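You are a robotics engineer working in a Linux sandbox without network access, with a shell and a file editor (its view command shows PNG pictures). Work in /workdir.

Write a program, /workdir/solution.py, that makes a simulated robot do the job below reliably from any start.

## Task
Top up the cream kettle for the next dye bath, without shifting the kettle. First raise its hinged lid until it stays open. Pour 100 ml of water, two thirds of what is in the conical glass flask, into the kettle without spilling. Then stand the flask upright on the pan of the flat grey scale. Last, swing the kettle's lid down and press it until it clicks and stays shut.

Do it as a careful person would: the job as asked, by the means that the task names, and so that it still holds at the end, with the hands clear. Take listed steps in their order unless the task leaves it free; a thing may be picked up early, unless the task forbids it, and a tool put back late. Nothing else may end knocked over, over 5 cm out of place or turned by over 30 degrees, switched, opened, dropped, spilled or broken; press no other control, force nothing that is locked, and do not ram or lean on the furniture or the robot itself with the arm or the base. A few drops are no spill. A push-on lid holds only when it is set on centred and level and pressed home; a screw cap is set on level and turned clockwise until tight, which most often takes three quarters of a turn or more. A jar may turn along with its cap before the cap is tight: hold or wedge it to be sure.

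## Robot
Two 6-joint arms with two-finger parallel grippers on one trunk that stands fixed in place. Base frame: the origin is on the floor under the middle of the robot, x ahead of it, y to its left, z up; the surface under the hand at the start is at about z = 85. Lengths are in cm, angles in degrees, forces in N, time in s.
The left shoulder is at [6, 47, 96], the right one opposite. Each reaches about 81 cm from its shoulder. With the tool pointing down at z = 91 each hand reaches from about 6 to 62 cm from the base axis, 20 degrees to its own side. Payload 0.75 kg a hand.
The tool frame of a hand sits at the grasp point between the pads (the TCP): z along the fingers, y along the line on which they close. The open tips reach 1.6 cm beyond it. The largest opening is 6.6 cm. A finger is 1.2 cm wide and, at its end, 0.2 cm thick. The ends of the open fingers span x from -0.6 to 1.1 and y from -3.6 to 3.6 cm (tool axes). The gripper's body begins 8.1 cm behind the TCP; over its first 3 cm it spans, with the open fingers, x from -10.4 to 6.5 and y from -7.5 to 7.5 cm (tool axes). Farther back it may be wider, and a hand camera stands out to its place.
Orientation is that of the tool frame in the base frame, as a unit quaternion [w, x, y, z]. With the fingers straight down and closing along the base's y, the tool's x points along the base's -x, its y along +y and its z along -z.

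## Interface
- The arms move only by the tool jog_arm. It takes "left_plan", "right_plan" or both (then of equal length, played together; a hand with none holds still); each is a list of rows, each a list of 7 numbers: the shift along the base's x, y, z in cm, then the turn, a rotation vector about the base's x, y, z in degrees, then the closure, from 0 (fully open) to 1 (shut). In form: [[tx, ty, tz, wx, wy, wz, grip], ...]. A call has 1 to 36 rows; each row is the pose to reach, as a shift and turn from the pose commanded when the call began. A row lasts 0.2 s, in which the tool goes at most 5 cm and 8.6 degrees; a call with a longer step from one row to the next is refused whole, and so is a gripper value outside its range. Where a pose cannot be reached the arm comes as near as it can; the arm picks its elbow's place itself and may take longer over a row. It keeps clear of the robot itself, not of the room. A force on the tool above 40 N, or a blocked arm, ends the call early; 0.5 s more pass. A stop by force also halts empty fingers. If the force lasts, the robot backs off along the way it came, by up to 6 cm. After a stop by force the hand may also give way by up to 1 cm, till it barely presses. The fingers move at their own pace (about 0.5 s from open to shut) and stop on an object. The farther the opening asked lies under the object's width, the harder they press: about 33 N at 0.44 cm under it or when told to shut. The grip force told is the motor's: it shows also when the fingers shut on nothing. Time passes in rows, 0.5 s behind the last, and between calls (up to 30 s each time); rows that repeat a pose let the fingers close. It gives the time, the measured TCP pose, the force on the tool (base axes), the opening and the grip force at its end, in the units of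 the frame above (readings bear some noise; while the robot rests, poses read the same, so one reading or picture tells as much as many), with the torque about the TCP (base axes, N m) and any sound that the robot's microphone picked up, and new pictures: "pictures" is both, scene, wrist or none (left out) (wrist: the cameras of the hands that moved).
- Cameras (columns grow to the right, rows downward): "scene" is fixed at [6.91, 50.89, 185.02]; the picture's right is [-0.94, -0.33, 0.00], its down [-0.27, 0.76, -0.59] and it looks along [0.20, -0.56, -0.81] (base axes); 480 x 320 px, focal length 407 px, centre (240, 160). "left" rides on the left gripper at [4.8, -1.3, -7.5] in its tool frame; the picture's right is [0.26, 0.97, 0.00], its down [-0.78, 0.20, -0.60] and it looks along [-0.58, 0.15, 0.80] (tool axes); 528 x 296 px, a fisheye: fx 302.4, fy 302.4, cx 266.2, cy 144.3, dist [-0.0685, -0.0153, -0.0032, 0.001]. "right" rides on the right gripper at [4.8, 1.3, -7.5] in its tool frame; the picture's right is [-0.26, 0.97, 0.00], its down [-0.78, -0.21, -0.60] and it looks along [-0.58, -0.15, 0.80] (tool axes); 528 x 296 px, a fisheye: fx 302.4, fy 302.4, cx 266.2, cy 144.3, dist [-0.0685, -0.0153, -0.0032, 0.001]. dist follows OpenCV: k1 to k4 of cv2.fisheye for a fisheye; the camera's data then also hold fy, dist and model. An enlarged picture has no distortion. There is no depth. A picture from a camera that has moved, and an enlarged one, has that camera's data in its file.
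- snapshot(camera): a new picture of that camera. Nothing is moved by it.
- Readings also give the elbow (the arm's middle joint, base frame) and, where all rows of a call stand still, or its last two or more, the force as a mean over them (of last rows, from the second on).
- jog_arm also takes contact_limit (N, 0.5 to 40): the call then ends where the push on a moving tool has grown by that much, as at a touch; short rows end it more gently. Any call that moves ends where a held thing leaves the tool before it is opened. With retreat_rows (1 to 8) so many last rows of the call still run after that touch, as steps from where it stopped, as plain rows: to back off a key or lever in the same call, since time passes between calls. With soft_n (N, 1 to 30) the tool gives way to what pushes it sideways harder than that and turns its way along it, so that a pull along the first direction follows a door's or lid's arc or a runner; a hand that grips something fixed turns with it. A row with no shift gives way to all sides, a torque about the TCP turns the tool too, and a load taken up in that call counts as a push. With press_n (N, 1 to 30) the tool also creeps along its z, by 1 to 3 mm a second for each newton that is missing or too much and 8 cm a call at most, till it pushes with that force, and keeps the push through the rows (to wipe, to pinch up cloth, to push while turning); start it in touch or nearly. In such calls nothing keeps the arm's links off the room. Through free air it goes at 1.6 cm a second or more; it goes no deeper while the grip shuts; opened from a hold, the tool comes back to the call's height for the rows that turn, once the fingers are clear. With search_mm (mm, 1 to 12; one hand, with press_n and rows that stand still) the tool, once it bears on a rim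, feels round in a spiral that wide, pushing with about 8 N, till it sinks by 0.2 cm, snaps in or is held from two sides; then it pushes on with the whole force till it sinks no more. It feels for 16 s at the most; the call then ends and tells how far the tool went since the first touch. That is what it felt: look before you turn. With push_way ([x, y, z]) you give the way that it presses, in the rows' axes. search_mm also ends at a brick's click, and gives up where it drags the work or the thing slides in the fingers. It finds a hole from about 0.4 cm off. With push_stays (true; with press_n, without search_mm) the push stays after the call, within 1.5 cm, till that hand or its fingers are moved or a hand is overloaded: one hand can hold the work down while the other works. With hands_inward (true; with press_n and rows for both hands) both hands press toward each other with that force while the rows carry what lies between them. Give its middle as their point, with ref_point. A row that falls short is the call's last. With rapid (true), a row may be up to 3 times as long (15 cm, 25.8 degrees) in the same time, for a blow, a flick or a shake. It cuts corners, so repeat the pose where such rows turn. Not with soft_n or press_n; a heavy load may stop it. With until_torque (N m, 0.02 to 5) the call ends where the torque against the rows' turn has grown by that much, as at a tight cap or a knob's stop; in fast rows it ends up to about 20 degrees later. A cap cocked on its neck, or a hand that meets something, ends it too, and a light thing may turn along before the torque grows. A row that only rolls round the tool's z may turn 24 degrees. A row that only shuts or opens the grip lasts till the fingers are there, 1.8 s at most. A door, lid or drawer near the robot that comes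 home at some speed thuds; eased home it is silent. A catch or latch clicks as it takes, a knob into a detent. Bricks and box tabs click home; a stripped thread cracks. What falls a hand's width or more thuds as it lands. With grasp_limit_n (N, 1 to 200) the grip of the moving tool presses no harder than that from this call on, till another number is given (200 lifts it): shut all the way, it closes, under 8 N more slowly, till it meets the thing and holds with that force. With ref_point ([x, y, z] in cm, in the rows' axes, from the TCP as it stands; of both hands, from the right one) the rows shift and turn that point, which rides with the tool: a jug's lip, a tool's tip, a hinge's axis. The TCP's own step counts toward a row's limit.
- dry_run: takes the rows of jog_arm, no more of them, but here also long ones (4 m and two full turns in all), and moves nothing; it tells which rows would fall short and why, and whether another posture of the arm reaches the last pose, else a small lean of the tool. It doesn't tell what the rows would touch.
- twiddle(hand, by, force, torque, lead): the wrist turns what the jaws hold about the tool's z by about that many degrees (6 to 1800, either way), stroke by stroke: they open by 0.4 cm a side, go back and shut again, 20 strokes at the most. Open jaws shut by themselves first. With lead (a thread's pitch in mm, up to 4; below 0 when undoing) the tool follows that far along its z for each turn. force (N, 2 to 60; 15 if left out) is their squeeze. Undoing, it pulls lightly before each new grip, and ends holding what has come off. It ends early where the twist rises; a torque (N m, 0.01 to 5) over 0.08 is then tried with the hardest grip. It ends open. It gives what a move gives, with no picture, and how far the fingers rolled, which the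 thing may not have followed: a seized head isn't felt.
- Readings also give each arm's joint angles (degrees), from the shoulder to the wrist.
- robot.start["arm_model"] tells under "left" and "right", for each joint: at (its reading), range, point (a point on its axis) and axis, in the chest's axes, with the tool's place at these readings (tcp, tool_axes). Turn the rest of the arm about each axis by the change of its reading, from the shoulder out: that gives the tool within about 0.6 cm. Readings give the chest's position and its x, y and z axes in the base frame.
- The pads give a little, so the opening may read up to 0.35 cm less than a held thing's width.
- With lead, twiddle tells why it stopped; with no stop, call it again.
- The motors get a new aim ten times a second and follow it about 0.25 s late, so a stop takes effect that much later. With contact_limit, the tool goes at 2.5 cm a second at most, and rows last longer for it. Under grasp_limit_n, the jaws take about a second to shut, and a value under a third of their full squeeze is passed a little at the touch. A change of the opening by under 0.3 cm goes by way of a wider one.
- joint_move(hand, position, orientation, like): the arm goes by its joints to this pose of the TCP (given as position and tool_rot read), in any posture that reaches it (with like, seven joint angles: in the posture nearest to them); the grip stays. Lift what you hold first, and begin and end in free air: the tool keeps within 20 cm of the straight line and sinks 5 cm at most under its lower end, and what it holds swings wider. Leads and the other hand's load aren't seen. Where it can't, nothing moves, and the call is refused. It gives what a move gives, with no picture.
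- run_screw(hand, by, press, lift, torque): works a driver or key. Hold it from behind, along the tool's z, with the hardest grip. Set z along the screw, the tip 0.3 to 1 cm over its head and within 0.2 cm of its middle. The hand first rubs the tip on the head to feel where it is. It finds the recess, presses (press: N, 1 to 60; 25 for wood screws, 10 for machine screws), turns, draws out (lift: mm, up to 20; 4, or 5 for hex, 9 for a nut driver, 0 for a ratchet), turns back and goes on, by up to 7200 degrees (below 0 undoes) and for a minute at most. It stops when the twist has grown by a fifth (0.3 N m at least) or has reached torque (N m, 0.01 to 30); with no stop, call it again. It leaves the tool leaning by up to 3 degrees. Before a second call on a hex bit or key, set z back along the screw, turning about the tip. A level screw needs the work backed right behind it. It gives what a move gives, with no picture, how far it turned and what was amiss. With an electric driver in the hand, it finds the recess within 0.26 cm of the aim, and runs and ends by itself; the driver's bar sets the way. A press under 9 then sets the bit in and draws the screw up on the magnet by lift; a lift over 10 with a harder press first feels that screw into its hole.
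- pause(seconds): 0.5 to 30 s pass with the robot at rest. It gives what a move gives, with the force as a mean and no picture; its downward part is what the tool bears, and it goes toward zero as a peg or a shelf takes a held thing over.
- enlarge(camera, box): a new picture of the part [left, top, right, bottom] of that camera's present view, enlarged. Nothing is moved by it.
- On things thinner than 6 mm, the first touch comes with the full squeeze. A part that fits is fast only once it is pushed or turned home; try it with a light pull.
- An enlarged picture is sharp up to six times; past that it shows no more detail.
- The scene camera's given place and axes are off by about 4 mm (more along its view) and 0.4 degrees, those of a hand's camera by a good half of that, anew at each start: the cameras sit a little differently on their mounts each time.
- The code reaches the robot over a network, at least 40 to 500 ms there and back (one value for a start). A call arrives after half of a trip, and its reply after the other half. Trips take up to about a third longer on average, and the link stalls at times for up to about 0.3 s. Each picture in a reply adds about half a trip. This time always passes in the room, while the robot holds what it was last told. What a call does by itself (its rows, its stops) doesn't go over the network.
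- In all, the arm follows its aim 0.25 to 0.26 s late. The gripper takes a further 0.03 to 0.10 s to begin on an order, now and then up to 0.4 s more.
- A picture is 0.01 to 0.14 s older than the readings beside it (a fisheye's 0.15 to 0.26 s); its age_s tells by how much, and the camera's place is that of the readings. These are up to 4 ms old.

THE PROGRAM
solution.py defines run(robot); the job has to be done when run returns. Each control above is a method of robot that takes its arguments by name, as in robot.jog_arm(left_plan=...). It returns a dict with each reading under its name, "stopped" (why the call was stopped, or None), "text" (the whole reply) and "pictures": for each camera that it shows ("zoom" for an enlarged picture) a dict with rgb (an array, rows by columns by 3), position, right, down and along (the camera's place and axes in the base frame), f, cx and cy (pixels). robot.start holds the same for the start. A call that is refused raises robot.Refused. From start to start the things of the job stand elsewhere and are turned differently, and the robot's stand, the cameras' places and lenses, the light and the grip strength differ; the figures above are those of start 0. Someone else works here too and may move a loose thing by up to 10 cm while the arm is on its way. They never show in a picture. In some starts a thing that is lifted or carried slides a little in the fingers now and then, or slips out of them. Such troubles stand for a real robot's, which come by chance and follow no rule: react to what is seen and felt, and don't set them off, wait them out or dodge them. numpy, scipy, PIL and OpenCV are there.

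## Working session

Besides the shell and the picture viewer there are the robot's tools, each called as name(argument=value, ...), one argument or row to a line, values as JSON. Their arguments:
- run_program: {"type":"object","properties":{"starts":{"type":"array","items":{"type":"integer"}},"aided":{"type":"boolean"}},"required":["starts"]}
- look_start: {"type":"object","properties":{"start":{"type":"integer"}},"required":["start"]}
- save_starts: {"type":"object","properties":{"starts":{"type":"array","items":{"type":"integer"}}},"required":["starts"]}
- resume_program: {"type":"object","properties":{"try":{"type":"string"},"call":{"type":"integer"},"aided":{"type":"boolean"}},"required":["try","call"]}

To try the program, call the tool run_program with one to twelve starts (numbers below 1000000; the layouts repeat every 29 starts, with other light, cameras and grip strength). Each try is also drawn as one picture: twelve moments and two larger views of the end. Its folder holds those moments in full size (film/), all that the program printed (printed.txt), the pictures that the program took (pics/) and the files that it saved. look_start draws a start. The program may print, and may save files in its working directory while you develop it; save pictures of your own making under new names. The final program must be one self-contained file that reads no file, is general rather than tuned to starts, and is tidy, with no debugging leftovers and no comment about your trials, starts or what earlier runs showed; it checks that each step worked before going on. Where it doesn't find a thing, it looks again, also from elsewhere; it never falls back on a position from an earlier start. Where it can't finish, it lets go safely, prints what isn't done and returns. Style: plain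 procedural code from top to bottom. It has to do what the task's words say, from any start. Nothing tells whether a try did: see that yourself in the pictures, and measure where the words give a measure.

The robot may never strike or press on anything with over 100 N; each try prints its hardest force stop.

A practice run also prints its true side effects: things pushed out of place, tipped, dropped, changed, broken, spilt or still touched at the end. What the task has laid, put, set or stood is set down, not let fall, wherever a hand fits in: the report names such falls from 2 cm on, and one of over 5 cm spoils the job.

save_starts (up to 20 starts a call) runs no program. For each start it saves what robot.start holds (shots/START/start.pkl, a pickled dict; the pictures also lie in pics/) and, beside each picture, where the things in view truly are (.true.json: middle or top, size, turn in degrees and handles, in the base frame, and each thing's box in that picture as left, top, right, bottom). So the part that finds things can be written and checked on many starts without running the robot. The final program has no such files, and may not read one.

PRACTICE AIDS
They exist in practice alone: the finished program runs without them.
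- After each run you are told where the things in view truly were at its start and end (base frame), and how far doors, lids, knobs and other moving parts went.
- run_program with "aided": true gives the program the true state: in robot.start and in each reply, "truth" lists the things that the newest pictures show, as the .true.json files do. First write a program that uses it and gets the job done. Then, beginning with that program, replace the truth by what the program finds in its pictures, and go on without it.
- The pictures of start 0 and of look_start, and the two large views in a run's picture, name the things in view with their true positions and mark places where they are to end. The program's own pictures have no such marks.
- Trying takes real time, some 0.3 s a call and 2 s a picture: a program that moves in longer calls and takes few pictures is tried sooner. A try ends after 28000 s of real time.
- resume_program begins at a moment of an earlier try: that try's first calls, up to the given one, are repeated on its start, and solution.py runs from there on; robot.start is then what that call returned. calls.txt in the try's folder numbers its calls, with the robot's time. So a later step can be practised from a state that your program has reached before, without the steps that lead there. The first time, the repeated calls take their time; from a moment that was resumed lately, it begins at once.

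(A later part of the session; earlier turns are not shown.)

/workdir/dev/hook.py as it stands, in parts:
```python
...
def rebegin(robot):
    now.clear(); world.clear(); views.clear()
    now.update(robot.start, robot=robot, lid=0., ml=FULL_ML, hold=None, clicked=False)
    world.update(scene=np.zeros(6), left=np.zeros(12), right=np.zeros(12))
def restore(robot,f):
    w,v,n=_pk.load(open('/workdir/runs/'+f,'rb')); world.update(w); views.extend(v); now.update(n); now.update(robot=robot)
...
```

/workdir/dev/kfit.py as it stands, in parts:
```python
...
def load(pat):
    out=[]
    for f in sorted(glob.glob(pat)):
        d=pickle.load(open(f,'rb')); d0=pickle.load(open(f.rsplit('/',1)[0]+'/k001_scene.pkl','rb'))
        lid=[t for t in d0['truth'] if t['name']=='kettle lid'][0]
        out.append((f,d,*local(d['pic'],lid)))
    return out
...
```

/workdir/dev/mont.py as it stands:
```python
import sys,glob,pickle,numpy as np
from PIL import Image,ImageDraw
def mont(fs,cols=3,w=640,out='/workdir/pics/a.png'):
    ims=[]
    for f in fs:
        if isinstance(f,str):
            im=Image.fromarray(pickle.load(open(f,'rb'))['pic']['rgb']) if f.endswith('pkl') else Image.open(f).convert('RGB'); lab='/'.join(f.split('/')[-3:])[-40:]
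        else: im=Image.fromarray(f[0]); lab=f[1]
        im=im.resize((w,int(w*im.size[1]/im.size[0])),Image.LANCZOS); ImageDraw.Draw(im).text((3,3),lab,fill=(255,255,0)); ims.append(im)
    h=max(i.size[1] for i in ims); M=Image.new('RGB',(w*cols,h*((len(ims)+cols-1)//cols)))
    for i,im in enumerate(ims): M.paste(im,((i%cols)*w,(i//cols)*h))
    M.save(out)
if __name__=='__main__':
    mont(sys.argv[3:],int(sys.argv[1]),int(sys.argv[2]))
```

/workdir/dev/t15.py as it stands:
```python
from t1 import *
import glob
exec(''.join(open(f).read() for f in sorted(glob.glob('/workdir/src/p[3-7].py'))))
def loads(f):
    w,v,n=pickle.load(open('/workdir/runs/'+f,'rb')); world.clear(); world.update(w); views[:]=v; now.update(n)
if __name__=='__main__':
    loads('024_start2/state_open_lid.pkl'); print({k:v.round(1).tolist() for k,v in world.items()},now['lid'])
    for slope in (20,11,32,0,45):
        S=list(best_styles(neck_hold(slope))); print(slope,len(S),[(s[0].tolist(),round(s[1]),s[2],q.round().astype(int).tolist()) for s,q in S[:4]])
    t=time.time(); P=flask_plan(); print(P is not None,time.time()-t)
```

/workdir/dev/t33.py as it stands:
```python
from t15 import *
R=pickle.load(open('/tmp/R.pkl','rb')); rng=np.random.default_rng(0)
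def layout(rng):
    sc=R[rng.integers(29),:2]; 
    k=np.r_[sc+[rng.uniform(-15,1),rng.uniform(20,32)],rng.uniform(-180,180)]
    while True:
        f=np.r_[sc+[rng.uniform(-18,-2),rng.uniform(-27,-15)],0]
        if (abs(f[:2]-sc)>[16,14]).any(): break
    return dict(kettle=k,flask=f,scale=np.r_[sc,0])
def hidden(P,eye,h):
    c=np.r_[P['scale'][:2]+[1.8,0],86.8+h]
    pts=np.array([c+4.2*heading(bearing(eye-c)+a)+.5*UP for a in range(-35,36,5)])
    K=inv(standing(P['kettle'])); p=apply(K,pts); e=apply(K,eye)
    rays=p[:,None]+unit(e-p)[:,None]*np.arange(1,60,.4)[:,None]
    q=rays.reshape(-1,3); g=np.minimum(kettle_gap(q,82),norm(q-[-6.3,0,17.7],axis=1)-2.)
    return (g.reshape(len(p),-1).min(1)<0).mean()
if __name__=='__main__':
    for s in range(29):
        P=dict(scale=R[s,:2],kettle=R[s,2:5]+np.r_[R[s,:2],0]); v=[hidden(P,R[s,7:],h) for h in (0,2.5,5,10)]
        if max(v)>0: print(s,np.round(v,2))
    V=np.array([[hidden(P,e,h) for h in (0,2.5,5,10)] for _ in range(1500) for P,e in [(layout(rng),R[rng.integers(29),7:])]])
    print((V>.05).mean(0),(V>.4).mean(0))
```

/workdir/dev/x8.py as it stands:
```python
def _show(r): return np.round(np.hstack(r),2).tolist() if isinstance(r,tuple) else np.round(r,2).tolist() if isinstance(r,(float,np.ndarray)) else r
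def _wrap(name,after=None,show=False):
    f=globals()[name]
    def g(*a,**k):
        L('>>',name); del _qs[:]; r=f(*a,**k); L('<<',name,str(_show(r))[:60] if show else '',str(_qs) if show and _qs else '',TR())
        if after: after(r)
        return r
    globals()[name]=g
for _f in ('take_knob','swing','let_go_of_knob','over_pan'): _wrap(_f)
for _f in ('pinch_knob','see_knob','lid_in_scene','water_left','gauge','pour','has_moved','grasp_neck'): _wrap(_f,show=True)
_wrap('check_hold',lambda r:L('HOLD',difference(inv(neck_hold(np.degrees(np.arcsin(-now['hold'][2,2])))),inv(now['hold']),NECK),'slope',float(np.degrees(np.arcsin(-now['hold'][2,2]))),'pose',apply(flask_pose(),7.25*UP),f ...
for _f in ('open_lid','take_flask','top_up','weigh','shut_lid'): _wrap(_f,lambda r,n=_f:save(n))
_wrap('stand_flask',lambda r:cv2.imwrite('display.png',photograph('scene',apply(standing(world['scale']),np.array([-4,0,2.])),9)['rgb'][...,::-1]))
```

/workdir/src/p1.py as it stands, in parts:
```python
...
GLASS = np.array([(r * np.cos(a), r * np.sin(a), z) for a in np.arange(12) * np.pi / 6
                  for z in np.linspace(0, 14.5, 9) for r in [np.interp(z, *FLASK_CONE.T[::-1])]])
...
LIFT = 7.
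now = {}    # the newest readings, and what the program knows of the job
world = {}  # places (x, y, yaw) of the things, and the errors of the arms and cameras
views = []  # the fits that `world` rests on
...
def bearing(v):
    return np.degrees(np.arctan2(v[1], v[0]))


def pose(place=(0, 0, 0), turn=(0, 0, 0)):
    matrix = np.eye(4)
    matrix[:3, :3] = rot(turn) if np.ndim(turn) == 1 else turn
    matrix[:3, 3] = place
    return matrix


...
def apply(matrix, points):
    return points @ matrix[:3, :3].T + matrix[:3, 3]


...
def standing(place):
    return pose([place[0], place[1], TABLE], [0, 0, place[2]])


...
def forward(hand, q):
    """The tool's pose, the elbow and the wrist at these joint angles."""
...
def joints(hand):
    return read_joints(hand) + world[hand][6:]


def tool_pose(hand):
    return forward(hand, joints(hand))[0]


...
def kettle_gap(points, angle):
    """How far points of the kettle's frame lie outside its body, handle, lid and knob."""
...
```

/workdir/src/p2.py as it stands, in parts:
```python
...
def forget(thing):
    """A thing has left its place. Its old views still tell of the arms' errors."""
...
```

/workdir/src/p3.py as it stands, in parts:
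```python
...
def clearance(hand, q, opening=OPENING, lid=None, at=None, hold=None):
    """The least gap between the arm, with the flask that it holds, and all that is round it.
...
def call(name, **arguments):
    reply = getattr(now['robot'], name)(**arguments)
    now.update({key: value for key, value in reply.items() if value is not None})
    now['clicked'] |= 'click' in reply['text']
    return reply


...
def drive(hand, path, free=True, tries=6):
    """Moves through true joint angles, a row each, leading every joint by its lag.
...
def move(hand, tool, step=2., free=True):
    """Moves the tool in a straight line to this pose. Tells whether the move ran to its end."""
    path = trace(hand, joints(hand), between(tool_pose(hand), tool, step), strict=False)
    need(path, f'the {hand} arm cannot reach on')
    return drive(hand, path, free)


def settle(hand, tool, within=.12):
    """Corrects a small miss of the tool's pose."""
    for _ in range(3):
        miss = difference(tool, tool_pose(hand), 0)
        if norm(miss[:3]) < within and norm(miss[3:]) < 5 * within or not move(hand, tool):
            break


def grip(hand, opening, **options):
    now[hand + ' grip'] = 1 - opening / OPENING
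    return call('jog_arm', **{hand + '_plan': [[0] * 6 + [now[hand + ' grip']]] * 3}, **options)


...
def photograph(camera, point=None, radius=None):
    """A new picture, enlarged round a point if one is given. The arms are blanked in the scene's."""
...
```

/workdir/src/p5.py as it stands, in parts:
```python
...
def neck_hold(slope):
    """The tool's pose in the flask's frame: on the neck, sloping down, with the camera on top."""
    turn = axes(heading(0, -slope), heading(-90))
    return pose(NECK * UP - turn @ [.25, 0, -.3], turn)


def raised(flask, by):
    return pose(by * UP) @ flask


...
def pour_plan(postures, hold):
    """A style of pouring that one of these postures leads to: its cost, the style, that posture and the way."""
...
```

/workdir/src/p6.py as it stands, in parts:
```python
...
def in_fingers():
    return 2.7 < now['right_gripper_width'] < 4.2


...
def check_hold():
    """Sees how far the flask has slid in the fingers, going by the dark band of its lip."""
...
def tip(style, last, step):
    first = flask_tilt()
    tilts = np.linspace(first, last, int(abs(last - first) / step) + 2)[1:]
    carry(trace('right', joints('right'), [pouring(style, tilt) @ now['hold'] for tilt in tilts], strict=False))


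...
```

```bash
cd /workdir && cat dev/x10.py; cat dev/b.sh; cat dev/hook.py | head -90; sed -n 200,215p runs/032_start15/log.txt | cut -c1-300
```

```text
def run(robot):
    rebegin(robot); restore(robot,'027_start15/state_take_flask.pkl')
    k=_pk.load(open('/workdir/runs/027_start15/k110_right.pkl','rb')); world.update(k['world']); now.update(k['now']); now.update(robot=robot)
    check_hold(); style=now['style']
    for _ in range(1):
        tip(style,62,4); tip(style,0,4)
    print('elbow',joints('right'))
    # stretch farther
    for dx in (.6,1.2):
        st=(style[0]+0,style[1],style[2],style[3]); F=pouring(st,0); out=unit((F[:3,3]-SHOULDER['right'])*[1,1,0])
        move('right',pose(out*dx)@F@now['hold']); L('STRETCH',joints('right'))
        print(move('right',pose(-out*8)@F@now['hold']), joints('right').round())
#!/bin/bash
cd /workdir; cat src/p[0-9].py dev/hook.py "$@" > solution.py; python3 -c "import ast;ast.parse(open('solution.py').read())"


# ======== DEV HOOK
import pickle as _pk, time as _tm
_log=open('log.txt','w'); _n=[0]
def L(*a):
    print(f"[{now.get('t',0):.1f}]",*[np.round(x,2).tolist() if isinstance(x,(np.ndarray,float,list)) else x for x in a],file=_log,flush=True)
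def truth_places(things):
    T={t['name']:t for t in things}; o={}
    if 'kettle lid' in T:
        c=np.array(T['kettle lid']['centre']); o['lid']=T['kettle lid']['now']
    if 'kettle' in T: k=T['kettle']; o['kettle']=np.r_[(np.array(k['centre'])-2.8*heading(k['yaw']))[:2],k['yaw']]
    if 'conical flask' in T: o['flask']=np.r_[T['conical flask']['centre'],T['conical flask']['tilt']]
    if 'yarn scale pan' in T: o['scale']=np.r_[np.array(T['yarn scale pan']['top'][:2])-[1.8,0],0]
    return o
def TR(): return {k:np.round(v,1).tolist() for k,v in truth_places(now.get('truth',[])).items()}
_call=call
def call(name,**a):
    _q0=read_joints(a.get('hand','left'))
    try: r=_call(name,**a)
    except Exception as e: L('REFUSED',name,str(e)[:300]); raise
    extra=[l for l in r['text'].split('\n') if l and not l.startswith(('left_','right_','chest','t:','truth','left joints','right joints'))]
    if name not in('snapshot','enlarge'):
        h=a.get('hand') or ('left' if 'left_plan' in a else 'right')
        L(' call',_n[0]+1,name,h,len(a.get(h+'_plan',[])),'q',read_joints(h).round().astype(int),'F',now[h+'_contact_force'],'w',now[h+'_gripper_width'],now[h+'_grip_force'],r['stopped'] or '',' | '.join(extra)[:300])
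    _n[0]+=1
    if name=='joint_move' and not r['stopped']:
        j=a['like']; s=SIDE[h]; print(h,*_q0.round(2),s*j[0],j[1]+11.3,j[3]-11.2,s*j[4],j[5],s*j[6],*read_joints(h).round(2),file=_lag,flush=True)
    return r
_lag=open('lag.txt','w')
_drive=drive
def drive(hand,path,*a,**k):
    q0=read_joints(hand); r=_drive(hand,path,*a,**k)
    L('  drive miss',difference(forward(hand,path[-1])[0],tool_pose(hand),0),'dq',read_joints(hand)-q0,'lag',now[hand+' aim']-read_joints(hand)); return r
_fit=fit; _k=[0]; _qs=[]
def fit(pic,seen,shape,middle,slack,*a,**k):
    r=_fit(pic,seen,shape,middle,slack,*a,**k)
    if middle in (NECK,KNOB[2]): _qs.append(round(float(r['quality']),2)); return r
    _k[0]+=1
    im=cv2.resize(pic['rgb'],None,fx=2,fy=2,interpolation=cv2.INTER_CUBIC)
    for u,v in in_picture(pic,r['seen'],shape(inv(r['seen'])[:3,3]))[1]*2: cv2.circle(im,(int(u),int(v)),1,(255,0,0),-1)
    cv2.imwrite(f'f{_k[0]:03d}_{pic["camera"]}.jpg',im[...,::-1]); L(' fit',_k[0],pic['camera'],middle,'q',float(r['quality'])); return r
_photograph=photograph
def photograph(camera,*a):
    pic=_photograph(camera,*a)
    _pk.dump(dict(pic={k:v for k,v in pic.items() if k not in('layers','maps')},world=dict(world),now={k:v for k,v in now.items() if k not in('robot','pictures') and 'picture' not in k}),open(f'k{_n[0]:03d}_{camera}.pkl','wb')); return pic
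_remember=remember
def remember(pic,thing,found):
    _remember(pic,thing,found); L(' remember',thing,world[thing],pic['camera'],world[pic['camera']],'misfit',[float(round(norm(misfit(v,world)),1)) for v in views],TR().get(thing,''))
def rebegin(robot):
    now.clear(); world.clear(); views.clear()
    now.update(robot.start, robot=robot, lid=0., ml=FULL_ML, hold=None, clicked=False)
    world.update(scene=np.zeros(6), left=np.zeros(12), right=np.zeros(12))
def restore(robot,f):
    w,v,n=_pk.load(open('/workdir/runs/'+f,'rb')); world.update(w); views.extend(v); now.update(n); now.update(robot=robot)
def save(tag):
    _pk.dump((dict(world),list(views),{k:v for k,v in now.items() if k not in('robot','pictures','truth')}),open(f'state_{tag}.pkl','wb')); L('SAVED',tag,'after call',_n[0])
[147.2]  call 120 joint_move right 0 q [27, -14, 65, -6, 86, 0] F [6.5, 2.3, 10.1] w 6.57 0.0  
[147.2]  fit 35 right 6.0 q 0.34
[147.2]  remember flask [79.0, 58.35, -19.73] right [-0.16, -0.08, -0.02, 0.01, 0.27, 0.0, -1.73, -0.29, 0.22, 5.77, -1.33, -0.5] misfit [2.0, 0.9, 1.1, 1.2, 2.9, 1.7, 1.7, 2.0, 1.0, 2.5, 1.1, 1.0, 0.9, 0.9, 1.9, 1.6, 3.9] [28.8, 4.8, 87.4, 103.0]
[147.2] >> take_flask
[149.0]  call 122 joint_move left 0 q [-2, -15, 74, 3, 84, 3] F [0.7, 1.3, -6.5] w 4.63 0.0  
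[150.5]  call 123 joint_move right 0 q [2, -15, 75, -6, 87, 1] F [7.7, 1.4, 9.5] w 6.57 0.1  
```

```bash
cd /workdir && cat dev/t50.py; cat dev/rep.sh; grep -n "left the tool" -B6 -A6 runs/027_start24/log.txt | cut -c1-330
```

```text
from t33 import *
def full_plan():
    P=flask_plan()
    if not P: return None
    hold,q=P; F=forward('right',q)[0]@pose([0,0,6]); q1=trace('right',q,[F,pose(LIFT*UP)@F])[-1]
    r=pour_plan([q1],hold)
    return r and (hold,*r)
def show(s):
    t=time.time(); now['lid']=82.; P=full_plan(); W=world['kettle'].round().astype(int).tolist()
    if not P: print(s,W,'FAIL',flush=True); return
    hold,cost,style,q1,way=P
    tipp=trace('right',way[-1],[pouring(style,t)@hold for t in range(2,98,10)],strict=False)
    print(s,W,'slope',round(np.degrees(np.arcsin(-hold[2,2]))),'cost',round(cost,1),'h',style[0][2],'spot',round(norm(style[0][:2]+[.5,0]),1),'elbow',round(min(p[2] for p in tipp+way)),[round(p[2]) for p in tipp[::3]],'q4',round(tipp[-1][4]),'t',round(time.time()-t),flush=True)
if __name__=='__main__':
  if sys.argv[1]=='real':
    for s in range(29):
        reset(); world.update(truth_places(json.load(open(f'/workdir/shots/{s}/pics/000_scene.true.json'))['things'])); show(s)
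  else:
    for s in range(int(sys.argv[1]),int(sys.argv[2])):
        rng=np.random.default_rng([s,5]); reset(); world.update(layout(rng))
        for h in SIDE: world[h][6:]=rng.normal(0,[1,1,1,2.5,1.5,1.5])
        show(s)
#!/bin/bash
# one line a start: gauge, pours, slides, troubles
cd /workdir/runs; for d in $(ls -d $1_start* | sort -t t -k3 -n); do python3 - $d <<'PY'
import re,sys,ast
L=open(sys.argv[1]+'/log.txt').read().split('\n'); o=[]; h=None
for l in L:
    t=l[1:l.find(']')]
    if m:=re.search(r'<< (water_left|pour) (\S+)',l): o.append(m[1][0]+m[2][:5])
    elif m:=re.search(r'HOLD (\[.*?\]) slope (\S+)',l):
        v=ast.literal_eval(m[1]); v=(v[0],v[2])
        if h and max(abs(v[0]-h[0]),abs(v[1]-h[1]))>.45: o.append(f'slide@{t}({v[0]:+.1f},{v[1]:+.1f})')
        h=v
    elif m:=re.search(r'<< (has_moved (True|None)|grasp_neck False|pinch_knob None|see_knob None|lid_in_scene \S+)',l): o.append(f'{m[1]}@{t}')
    elif l.endswith('>> take_knob'): o.append('K')
    elif 'REFUSED' in l: o.append('ref')
    elif ' call ' in l and re.search(r'w [\d.]+ [-\d.]+ +\S',l) : o.append(re.sub(r'.* w [\d.]+ [-\d.]+ +','',l)[:50].replace('heard: ','')+'@'+t)
print(sys.argv[1],*o)
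PY
done
160-[87.7] << has_moved False  {'lid': 82.0, 'kettle': [32.9, 11.8, 88.0], 'flask': [36.8, -35.8, 92.2, 0.0], 'scale': [44.0, -10.0, 0.0]}
161-[89.0]  call 91 jog_arm right 2 q [51, 2, 137, -88, 61, -47] F [-8.2, -6.8, 2.3] w 6.61 0.0  
162-[89.0]   drive miss [-0.0, -0.0, 0.12, -0.26, 0.0, -0.29] dq [-7.8, 4.0, -1.5, -7.1, -4.9, 2.8] lag [-0.25, -0.03, -0.66, -0.59, -0.27, 0.48]
163-[90.6]  call 92 jog_arm right 3 q [51, 3, 137, -88, 61, -47] F [-7.4, -4.6, 2.3] w 3.12 33.2  
164-[92.0]  call 93 jog_arm right 4 q [51, -1, 136, -85, 61, -52] F [0.8, 0.7, -13.0] w 3.12 32.9  
165-[92.0]   drive miss [-0.44, 0.18, -0.01, -0.16, -0.63, -0.21] dq [0.5, -3.4, -0.4, 2.9, -0.2, -4.4] lag [0.13, -1.5, -1.12, -0.1, 0.03, -0.4]
166:[93.9]  call 94 jog_arm right 3 q [51, -10, 130, -78, 62, -68] F [-2.1, 0.4, -0.1] w 0.0 23.3 stopped in row 3 (right hand): the held thing left the tool; the commanded pose is now the measured one stopped in row 3 (right hand): the held thing left the tool; the commanded pose is now the measured one
167-[93.9]   drive miss [0.28, 0.06, 0.04, -0.22, 0.12, 0.26] dq [-0.4, -9.0, -6.4, 7.0, 1.5, -16.5] lag [0.0, 0.0, 0.0, 0.0, 0.0, 0.0]
168-[93.9] << grasp_neck False  {'lid': 82.0, 'kettle': [32.9, 11.8, 88.0], 'flask': [36.6, -36.1, 92.2, 0.0], 'scale': [44.0, -10.0, 0.0]}
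169-[95.5]  call 95 jog_arm right 3 q [51, -10, 130, -78, 63, -68] F [-0.2, -1.1, 1.2] w 6.57 0.1  
170-[96.9]  call 96 jog_arm right 4 q [67, -5, 137, -75, 73, -52] F [2.8, -0.1, 5.0] w 6.57 0.1  
171-[96.9]   drive miss [0.63, -0.2, -0.14, 0.6, 0.69, 1.22] dq [16.3, 4.5, 7.5, 3.1, 10.1, 16.1] lag [0.14, 0.84, 0.26, 0.53, 0.13, 0.19]
172-[96.9] >> has_moved
```

```bash
cd /workdir/dev && cat t33.py | head -40; cat > t60.py <<'E'
from t33 import *
import pickle
w,v,n=pickle.load(open('/workdir/runs/032_start15/state_take_flask.pkl','rb')); world.update(w); views.extend(v); now.update(n)
k=pickle.load(open('/workdir/runs/032_start15/k101_scene.pkl','rb')); world.update(k['world']); now.update(k['now'])
cost,style,q,path=pour_plan([joints('right')],now['hold'])
print(style, world['kettle'])
for q in path:
    F=forward('right',q)[0]@inv(now['hold'])
    g=apply(inv(standing(world['kettle'])),apply(F,GLASS))
    print(q.round(), F[:3,3].round(1), round(np.degrees(np.arccos(F[2,2])),1), round(clearance('right',q,3.4,hold=now['hold']),1), round(kettle_gap(g,82).min(),1))
E
python3 t60.py
```

```text
from t15 import *
R=pickle.load(open('/tmp/R.pkl','rb')); rng=np.random.default_rng(0)
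def layout(rng):
    sc=R[rng.integers(29),:2]; 
    k=np.r_[sc+[rng.uniform(-15,1),rng.uniform(20,32)],rng.uniform(-180,180)]
    while True:
        f=np.r_[sc+[rng.uniform(-18,-2),rng.uniform(-27,-15)],0]
        if (abs(f[:2]-sc)>[16,14]).any(): break
    return dict(kettle=k,flask=f,scale=np.r_[sc,0])
def hidden(P,eye,h):
    c=np.r_[P['scale'][:2]+[1.8,0],86.8+h]
    pts=np.array([c+4.2*heading(bearing(eye-c)+a)+.5*UP for a in range(-35,36,5)])
    K=inv(standing(P['kettle'])); p=apply(K,pts); e=apply(K,eye)
    rays=p[:,None]+unit(e-p)[:,None]*np.arange(1,60,.4)[:,None]
    q=rays.reshape(-1,3); g=np.minimum(kettle_gap(q,82),norm(q-[-6.3,0,17.7],axis=1)-2.)
    return (g.reshape(len(p),-1).min(1)<0).mean()
if __name__=='__main__':
    for s in range(29):
        P=dict(scale=R[s,:2],kettle=R[s,2:5]+np.r_[R[s,:2],0]); v=[hidden(P,R[s,7:],h) for h in (0,2.5,5,10)]
        if max(v)>0: print(s,np.round(v,2))
    V=np.array([[hidden(P,e,h) for h in (0,2.5,5,10)] for _ in range(1500) for P,e in [(layout(rng),R[rng.integers(29),7:])]])
    print((V>.05).mean(0),(V>.4).mean(0))
(array([-2.,  0., 25.]), np.float64(45.67810719998264), -1, (-16, 0, 5)) [ 42.68100208  10.97455053 122.3306133 ]
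[ 48.  -7. 127. -85.  57. -67.] [ 38.9 -35.4  92.3] 0.5 11.2 35.0
[ 49.  -6. 125. -85.  54. -68.] [ 39.5 -33.3  92.9] 0.4 11.8 32.9
[ 50.  -5. 123. -86.  52. -70.] [ 39.9 -31.1  93.5] 0.4 12.4 30.7
[ 51.  -4. 121. -86.  49. -72.] [ 40.2 -28.9  94. ] 0.4 13.0 28.5
[ 52.  -3. 119. -86.  46. -74.] [ 40.4 -26.7  94.6] 0.3 13.5 26.4
[ 53.  -2. 117. -86.  44. -75.] [ 40.4 -24.5  95.2] 0.3 14.1 24.3
[ 54.  -1. 114. -85.  41. -77.] [ 40.4 -22.3  95.7] 0.3 14.6 22.2
[ 55.   0. 112. -85.  38. -80.] [ 40.2 -20.1  96.3] 0.3 15.2 20.1
[ 56.   1. 110. -84.  36. -82.] [ 39.9 -17.9  96.8] 0.2 15.8 18.0
[ 57.   2. 108. -83.  33. -85.] [ 39.4 -15.8  97.3] 0.2 15.9 15.9
[ 58.   3. 106. -82.  30. -87.] [ 38.9 -13.7  97.9] 0.2 14.0 14.0
[ 59.   4. 104. -80.  27. -91.] [ 38.2 -11.6  98.4] 0.1 12.2 12.2
[ 60.   5. 101. -77.  25. -95.] [37.4 -9.6 98.9] 0.1 10.5 10.5
[ 61.   6.  99. -74.  22. -99.] [36.5 -7.7 99.5] 0.1 8.9 8.9
[  62.    7.   97.  -69.   20. -105.] [ 35.5  -5.8 100. ] 0.0 7.5 7.5
[  62.    8.   95.  -63.   18. -112.] [ 34.4  -4.  100.5] 0.0 6.6 6.6
```

```bash
cd /workdir && for r in 024 025 026 027 032; do dev/rep.sh $r; done 2>&1 | cut -c1-330
```

```text
024_start0 K ref p92.47 w53.0 K click@179.1
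024_start1 K ref p92.36 w70.0 p95.29 w46.0 K ref click@232.6
024_start2 K
024_start3 K ref p92.19 w55.0 p93.52 w47.0 K click@264.9
024_start4 K ref p92.17 w55.0 slide@183.3(+0.6,-0.9) p92.77 w51.0 K ref has_moved True@250.5 click@270.1
024_start5 K ref has_moved True@81.6 has_moved True@82.7 p92.4 w52.0 K ref click@169.6
025_start2 K p92.67 w51.0 K has_moved True@156.1 click@184.5
025_start6 K ref p92.21 w57.0 p93.63 w44.0 K click@222.4
025_start7 K click@47.7 K click@149.5 p91.92 w24.0 K see_knob None@181.1 lid_in_scene 0.0@181.1
025_start12 K p92.48 w55.0 p93.49 w47.0 K see_knob None@244.2 pinch_knob None@244.2 see_knob None@261.2 pinch_knob None@261.2 see_knob None@276.2 pinch_knob None@276.2 see_knob None@292.3 pinch_knob None@292.3 see_knob None@307.2 pinch_knob None@307.2
025_start13 K ref see_knob None@63.1 p92.48 w66.0 p94.86 w43.0 K click@283.5
025_start16 K p92.02 w58.0 p93.52 w49.0 K click@217.2
025_start17 K ref see_knob None@44.5 ref has_moved True@94.4 p92.33 w58.0 slide@145.4(-0.3,+0.7) p93.67 w54.0 K ref ref click@221.9
025_start19 K p92.3 w53.0 K click@195.2
026_start7 K p92.21 w56.95 p93.08 w50.26 w54.68 K click@237.0
026_start8 K p91.98 w57.95 p92.97 w53.21 w56.26 K click@248.8
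026_start9 K p92.4 w45.0 slide@160.9(-0.6,-0.8) w62.68 K ref click@213.2
026_start10 K p92.17 w54.76 w59.88 K ref click@209.0
026_start11 K ref p92.31 w56.18 p93.0 w49.68 w51.23 K ref click@247.4
026_start12 K p92.0 w56.69 p92.74 w47.66 w51.1 K click@304.5
027_start14 K p92.24 w59.02 p93.7 w49.7 K click@247.3
027_start15 K stopped in row 3 (right hand): the force on the to@139.4 stops so far: 1, the hardest at 40 N@140.4 stops so far: 1, the hardest at 40 N@147.8 stops so far: 1, the hardest at 40 N@149.9 stops so far: 1, the hardest at 40 N@150.9 stops so far: 1, the hardest at 40 N@151.9 stops so far: 1, the hardest at 40 N@152.9 s
027_start18 K has_moved None@9.5 p92.33 w49.77 K ref click@226.1
027_start20 K ref see_knob None@44.6 see_knob None@46.8 p92.57 w54.4 K click@191.1
027_start21 K ref p92.0 slide@146.2(-0.5,+0.7) w70.76 p94.73 w42.93 K ref click@250.9
027_start22 K ref p92.54 w57.05 slide@157.1(-0.4,-0.6) p93.38 slide@176.9(-0.7,+0.2) w49.6 K click@231.0
027_start23 K see_knob None@36.8 pinch_knob None@36.8 p92.23 w57.74 p93.75 slide@195.7(-0.3,-0.7) w43.16 slide@208.0(-0.8,+0.1) K ref click@254.6
027_start24 K ref stopped in row 3 (right hand): the held thing left@93.9 grasp_neck False@93.9 has_moved True@96.9 p92.1 w56.95 slide@150.7(-0.4,+0.1) p92.79 slide@182.0(-0.6,+0.6) w51.37 slide@197.6(-1.0,+0.0) slide@200.1(-1.2,+0.8) K click@232.4
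027_start25 K ref p92.59 w53.12 slide@185.1(-0.6,+0.8) K ref click@235.1
027_start26 K ref p92.28 w50.15 K click@233.8
027_start27 K ref slide@109.6(-0.4,-1.2) slide@114.0(-0.8,-0.5) p92.41 slide@133.3(-1.1,-1.1) w50.77 slide@150.1(-1.1,-0.3) slide@152.8(-1.8,-0.5) K ref click@197.2
027_start28 K ref p92.45 w62.29 p94.24 w97.37 p100.7 w74.82 p104.2 w43.92 K ref click@316.0
032_start15 K stopped in row 16 (right hand): the held thing lef@130.6
032_start28 K ref p92.32 w56.28 p93.44 w47.68 K ref click@239.3
032_start60 K stopped in row 34 (right hand): the force on the t@122.5 stops so far: 1, the hardest at 40 N@123.4 stops so far: 1, the hardest at 40 N@125.6 stops so far: 1, the hardest at 40 N@126.8 stops so far: 1, the hardest at 40 N@130.4 stops so far: 1, the hardest at 40 N@134.6 stops so far: 1, the hardest at 40 N@138.6 p
032_start66 K has_moved True@59.1 p92.33 w53.25 K click@176.1
032_start72 K p92.42 w51.69 K click@229.7
032_start74 K p91.89 w59.75 slide@165.8(-1.3,-0.8) slide@176.4(-1.8,+0.2) p93.2 w49.45 K click@259.6
032_start81 K p92.27 w59.45 p93.65 w47.05 K ref click@245.5
032_start83 K ref see_knob None@56.1 see_knob None@59.0 p92.43 w56.92 p93.14 w55.03 p93.8 w47.85 K ref click@315.8
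```

```bash
cd /workdir && cat > dev/x11.py <<'E'
def run(robot):
    rebegin(robot); restore(robot,'032_start15/state_take_flask.pkl')
    k=_pk.load(open('/workdir/runs/032_start15/k101_scene.pkl','rb')); world.update(k['world']); now.update(k['now']); now.update(robot=robot)
    cost,style,q,path=pour_plan([joints('right')],now['hold'])
    for i in range(0,16,2):
        drive('right',path[i:i+2])
        pic=photograph('right'); cv2.imwrite(f'w{i:02d}.png',pic['rgb'][...,::-1])
        if not in_fingers(): return
        check_hold()
    for i in range(16,19):
        call('pause',seconds=1.)
        pic=photograph('right'); cv2.imwrite(f'w{i:02d}.png',pic['rgb'][...,::-1])
E
dev/b.sh dev/x8.py dev/x11.py
```

```text
(no output)
```

resume_program(
  try="032_start15",
  call=101,
  aided=true,
)

```text
start 15: the program ran to its end; ended at 141 s after 20 calls; force stops 0; side effects: flask tipped; spilled 145 ml or g; flask was dropped, not set down; something was spilt; picture: runs/033_start15/film.png
truly, at the start (base frame, cm): kettle lid middle [42.4, 11.0, 104.9], turned to -0.0 degrees (shut 0.0, open 82.0); conical flask middle [38.0, -37.8, 92.2], turned 177.0 degrees; kettle middle [40.9, 13.3, 94.8], turned 123.0 degrees; yarn scale pan top [50.8, -15.0, 86.8], turned -90.0 degrees; wad of wool waste middle [34.5, -50.5, 85.7], turned 10.0 degrees; wad of wool waste middle [40.0, -53.5, 85.7], turned -40.0 degrees; wad of wool waste middle [46.0, -51.5, 85.7], turned -90.0 degrees; yarn scale tare button middle [40.4, -20.5, 86.9], slid to -0.0 (shut 0.0, open 0.2); empty paper tube middle [55.0, -64.0, 86.4], turned 90.0 degrees; kettle switch middle [47.6, 20.6, 87.2], turned to -0.0 degrees (shut 0.0, open 14.0); lint roller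 middle [65.2, -34.9, 87.6], turned 0.0 degrees
truly, at the end (base frame, cm): kettle lid middle [39.6, 15.1, 110.6], turned to 82.0 degrees (shut 0.0, open 82.0); conical flask middle [32.6, 4.6, 88.0], turned -159.0 degrees; kettle middle [40.8, 13.3, 94.8], turned 123.0 degrees; yarn scale pan top [50.8, -15.0, 86.8], turned -90.0 degrees; yarn scale tare button middle [40.4, -20.5, 86.9], slid to -0.0 (shut 0.0, open 0.2); yarn scale middle [49.0, -15.0, 85.9], turned -90.0 degrees; kettle switch middle [47.7, 20.5, 87.2], turned to 0.0 degrees (shut 0.0, open 14.0); lint roller middle [65.2, -34.9, 87.6], turned 0.0 degrees
truly, parts that move: kettle lid turns from 0 (shut) to 82 (open) degrees: -0 at the start, -0 to 82 on the way, 82 at the end; yarn scale tare button slides from 0 (shut) to 2 (open) mm: -0 at the start, -0 to -0 on the way, -0 at the end; kettle switch turns from 0 (shut) to 14 (open) degrees: -0 at the start, -0 to -0 on the way, 0 at the end; lint roller drum turns from 0 (shut) to 360 (open) degrees: -0 at the start, -0 to -0 on the way, -0 at the end; stapler arm turns from 0 (shut) to 9 (open) degrees: -0 at the start, -0 to -0 on the way, -0 at the end
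```

```bash
cd /workdir && grep -v "<< check\|>> check" runs/033_start15/log.txt | cut -c1-260; python3 dev/mont.py 3 528 runs/033_start15/w*.png
```

```text
[126.9]  call 1 jog_arm right 2 q [51, -5, 125, -91, 56, -67] F [-8.9, -10.2, -4.5] w 3.18 33.4  
[126.9]   drive miss [-0.11, -0.17, 0.02, -0.27, 0.12, 0.1] dq [2.4, 2.6, -4.5, -1.3, -4.4, -2.7] lag [-0.01, -0.4, -1.11, -0.5, -0.64, -0.93]
[126.9] HOLD [-0.03, -0.0, -0.14, 0.0, 0.0, 0.0] slope 20.38 pose [39.45, -33.06, 99.96] 0.43
[129.1]  call 4 jog_arm right 2 q [52, -4, 120, -91, 50, -72] F [-8.2, -10.2, -5.9] w 3.18 32.6  
[129.1]   drive miss [0.09, -0.03, 0.05, 0.14, -0.07, -0.5] dq [1.4, 1.4, -4.3, -0.4, -6.1, -4.9] lag [0.17, -0.42, -0.94, -0.64, -0.34, -0.13]
[129.1] HOLD [-0.23, -0.0, 0.05, 0.0, 0.0, 0.0] slope 20.24 pose [40.02, -28.85, 101.46] 0.78
[131.3]  call 7 jog_arm right 2 q [54, -2, 116, -92, 45, -75] F [-6.6, -10.8, -5.1] w 3.18 33.0  
[131.3]   drive miss [0.02, 0.01, -0.09, 0.14, 0.01, 0.52] dq [2.2, 1.8, -4.0, -0.1, -5.1, -2.5] lag [0.14, -0.23, -1.08, -0.33, -0.24, -0.55]
[131.3] HOLD [-0.28, 0.0, 0.04, 0.0, 0.0, 0.0] slope 19.9 pose [40.03, -24.45, 102.55] 0.54
[133.5]  call 10 jog_arm right 2 q [56, 0, 112, -91, 40, -79] F [-7.6, -11.6, -5.5] w 3.18 32.9  
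[133.5]   drive miss [-0.01, -0.09, -0.09, 0.04, 0.06, -0.22] dq [2.2, 2.2, -4.4, 0.7, -5.1, -4.7] lag [-0.11, -0.23, -1.12, -0.3, -0.44, -0.44]
[133.5] HOLD [-0.19, -0.0, 0.11, 0.0, 0.0, 0.0] slope 19.98 pose [39.85, -20.06, 103.7] 0.6
[135.7]  call 13 jog_arm right 2 q [58, 2, 108, -89, 34, -85] F [-7.6, -12.3, -7.0] w 3.18 33.0  
[135.7]   drive miss [0.1, -0.02, -0.04, -0.03, 0.01, -0.15] dq [1.8, 2.0, -4.5, 2.2, -5.5, -5.3] lag [-0.17, -0.22, -0.97, -0.61, -0.55, 0.06]
[135.7] HOLD [-0.19, 0.0, 0.11, 0.0, 0.0, 0.0] slope 20.44 pose [39.24, -15.82, 104.88] 0.34
[137.9]  call 16 jog_arm right 2 q [60, 5, 104, -86, 29, -90] F [-8.1, -13.5, -6.9] w 3.18 33.3  
[137.9]   drive miss [-0.05, 0.19, 0.09, -0.22, 0.08, 0.01] dq [1.7, 2.1, -4.0, 2.6, -5.5, -5.2] lag [0.06, -0.3, -1.13, -0.05, -0.52, -0.46]
[137.9] HOLD [-0.19, 0.0, 0.09, 0.0, 0.0, 0.0] slope 20.4 pose [38.19, -11.84, 105.75] 0.19
[140.2]  call 19 jog_arm right 2 q [62, 7, 98, -79, 24, -99] F [-6.3, -11.0, -4.4] w 1.11 0.1  
[140.2]   drive miss [0.32, -0.1, 0.03, 0.01, 0.3, -0.38] dq [2.3, 2.1, -5.0, 6.7, -5.0, -9.6] lag [-0.02, -0.47, -0.6, -0.18, -0.64, 0.15]
```

View /workdir/pics/a.png

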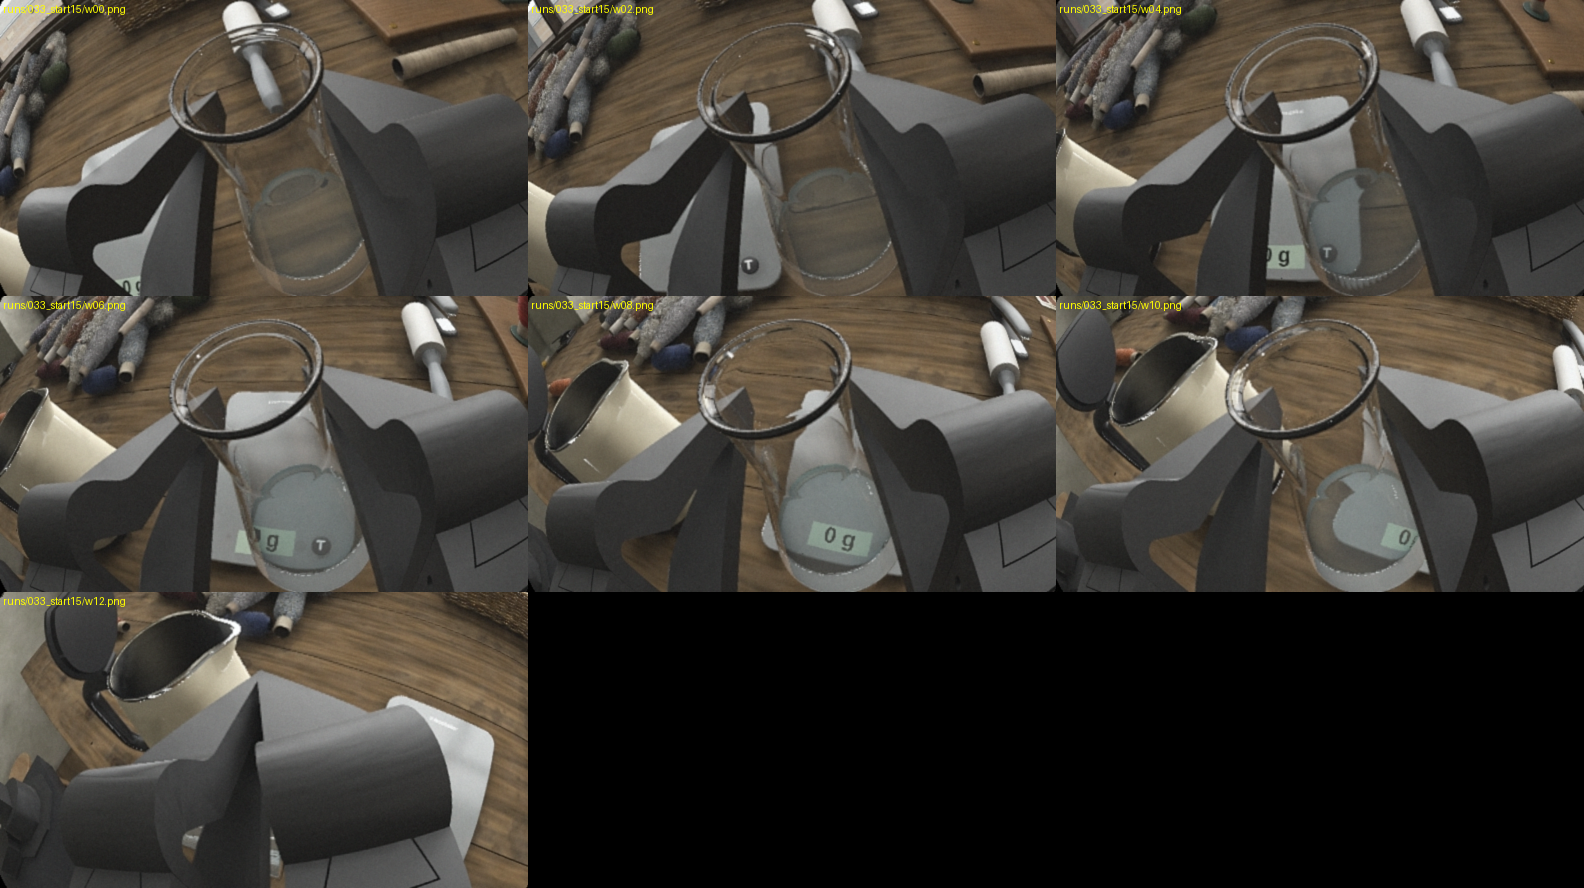

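```bash
cd /workdir && cat > dev/x12.py <<'E'
def run(robot):
    rebegin(robot); restore(robot,'032_start15/state_take_flask.pkl')
    k=_pk.load(open('/workdir/runs/032_start15/k094_right.pkl','rb')); world.update(k['world']); now.update(k['now']); now.update(robot=robot)
    hold=neck_hold(20)@pose([0,0,1.4])
    flask = standing([*world['flask'][:2], bearing(tool_pose('right')[:, 2])])
    move('right',flask@hold); settle('right', flask @ hold, .2)
    grip('right', 0, grasp_limit_n=200)
    now.update({'hold': hold, 'flask home': flask})
    for height, step in ((1.5, .5), (LIFT, 2.)):
        move('right', raised(flask, height) @ hold, step)
    forget('flask')
    check_hold()
    cost,style,q,path=pour_plan([joints('right')],now['hold'])
    for i in range(0,len(path),3):
        drive('right',path[i:i+3])
        pic=photograph('right'); cv2.imwrite(f'w{i:02d}.png',pic['rgb'][...,::-1])
        if not in_fingers(): return
        check_hold()
    tip(style,50,4); check_hold()
    pic=photograph('right'); cv2.imwrite(f'w90.png',pic['rgb'][...,::-1])
E
dev/b.sh dev/x8.py dev/x12.py
```

```text
(no output)
```

resume_program(
  try="032_start15",
  call=94,
  aided=true,
)

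```text
start 15: the program ran to its end; ended at 138 s after 19 calls; force stops 0; side effects: flask tipped; spilled 130 ml or g; flask was dropped, not set down; something was spilt; picture: runs/034_start15/film.png
truly, at the start (base frame, cm): kettle lid middle [42.4, 11.0, 104.9], turned to -0.0 degrees (shut 0.0, open 82.0); conical flask middle [38.0, -37.8, 92.2], turned 177.0 degrees; kettle middle [40.9, 13.3, 94.8], turned 123.0 degrees; yarn scale pan top [50.8, -15.0, 86.8], turned -90.0 degrees; wad of wool waste middle [34.5, -50.5, 85.7], turned 10.0 degrees; wad of wool waste middle [40.0, -53.5, 85.7], turned -40.0 degrees; wad of wool waste middle [46.0, -51.5, 85.7], turned -90.0 degrees; yarn scale tare button middle [40.4, -20.5, 86.9], slid to -0.0 (shut 0.0, open 0.2); empty paper tube middle [55.0, -64.0, 86.4], turned 90.0 degrees; kettle switch middle [47.6, 20.6, 87.2], turned to -0.0 degrees (shut 0.0, open 14.0); lint roller middle [65.2, -34.9, 87.6], turned 0.0 degrees
truly, at the end (base frame, cm): kettle lid middle [39.6, 15.1, 110.6], turned to 82.0 degrees (shut 0.0, open 82.0); kettle middle [40.8, 13.3, 94.8], turned 123.0 degrees; yarn scale pan top [50.8, -15.0, 86.8], turned -90.0 degrees; yarn scale tare button middle [40.4, -20.5, 86.9], slid to -0.0 (shut 0.0, open 0.2); yarn scale middle [49.0, -15.0, 85.9], turned -90.0 degrees; kettle switch middle [47.7, 20.5, 87.2], turned to 0.0 degrees (shut 0.0, open 14.0); lint roller middle [65.2, -34.9, 87.6], turned 0.0 degrees
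truly, parts that move: kettle lid turns from 0 (shut) to 82 (open) degrees: -0 at the start, -0 to 82 on the way, 82 at the end; yarn scale tare button slides from 0 (shut) to 2 (open) mm: -0 at the start, -0 to -0 on the way, -0 at the end; kettle switch turns from 0 (shut) to 14 (open) degrees: -0 at the start, -0 to -0 on the way, 0 at the end; lint roller drum turns from 0 (shut) to 360 (open) degrees: -0 at the start, -0 to -0 on the way, -0 at the end; stapler arm turns from 0 (shut) to 9 (open) degrees: -0 at the start, -0 to -0 on the way, -0 at the end
```

```bash
cd /workdir && grep -v "<< check\|>> check\|drive miss" runs/034_start15/log.txt | cut -c1-260; python3 dev/mont.py 3 528 runs/034_start15/w*.png
```

```text
[118.4]  call 1 jog_arm right 3 q [45, 6, 135, -105, 58, -41] F [-9.6, -6.4, 2.2] w 6.6 0.0  
[120.2]  call 2 jog_arm right 3 q [45, 6, 135, -105, 58, -41] F [-8.5, -7.8, 3.4] w 2.86 32.6  
[121.8]  call 3 jog_arm right 4 q [45, 3, 134, -101, 57, -47] F [1.6, -0.6, -14.4] w 2.86 33.8  
[123.2]  call 4 jog_arm right 3 q [45, -6, 129, -93, 57, -62] F [1.2, 1.3, -12.7] w 2.86 33.0  
[123.2] HOLD [-1.42, -0.0, 0.54, 0.0, 0.0, 0.0] slope 19.96 pose [38.02, -37.28, 99.14] 0.38
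[128.4]  call 6 jog_arm right 3 q [50, -3, 122, -94, 51, -68] F [-9.1, -8.9, -4.0] w 2.86 33.2  
[128.4] HOLD [-1.38, -0.0, 0.47, 0.0, 0.0, 0.0] slope 20.99 pose [39.44, -30.46, 100.92] 0.98
[130.8]  call 9 jog_arm right 3 q [54, 0, 115, -94, 41, -74] F [-7.5, -10.5, -5.7] w 2.86 33.3  
[130.8] HOLD [-1.46, -0.0, 0.5, 0.0, 0.0, 0.0] slope 20.47 pose [39.45, -22.73, 102.76] 0.42
[133.2]  call 12 jog_arm right 3 q [58, 3, 109, -93, 33, -80] F [-7.7, -12.0, -6.3] w 2.86 32.9  
[133.2] HOLD [-1.51, -0.0, 0.53, 0.0, 0.0, 0.0] slope 20.11 pose [37.85, -15.76, 104.77] 0.66
[135.6]  call 15 jog_arm right 3 q [63, 6, 101, -86, 25, -92] F [-6.6, -14.0, -4.8] w 2.95 1.2  
[135.6] HOLD [-1.51, -0.0, 0.53, 0.0, 0.0, 0.0] slope 20.11 pose [35.03, -9.08, 106.74] 0.33
[137.6]  call 18 jog_arm right 2 q [63, 6, 101, -85, 25, -92] F [0.7, 0.3, 1.0] w 0.0 25.5 stopped in row 1 (right hand): the held thing left the tool; the commanded pose is now the measured one heard: thud | stopped in row 1 (right hand): the held thing left 
```

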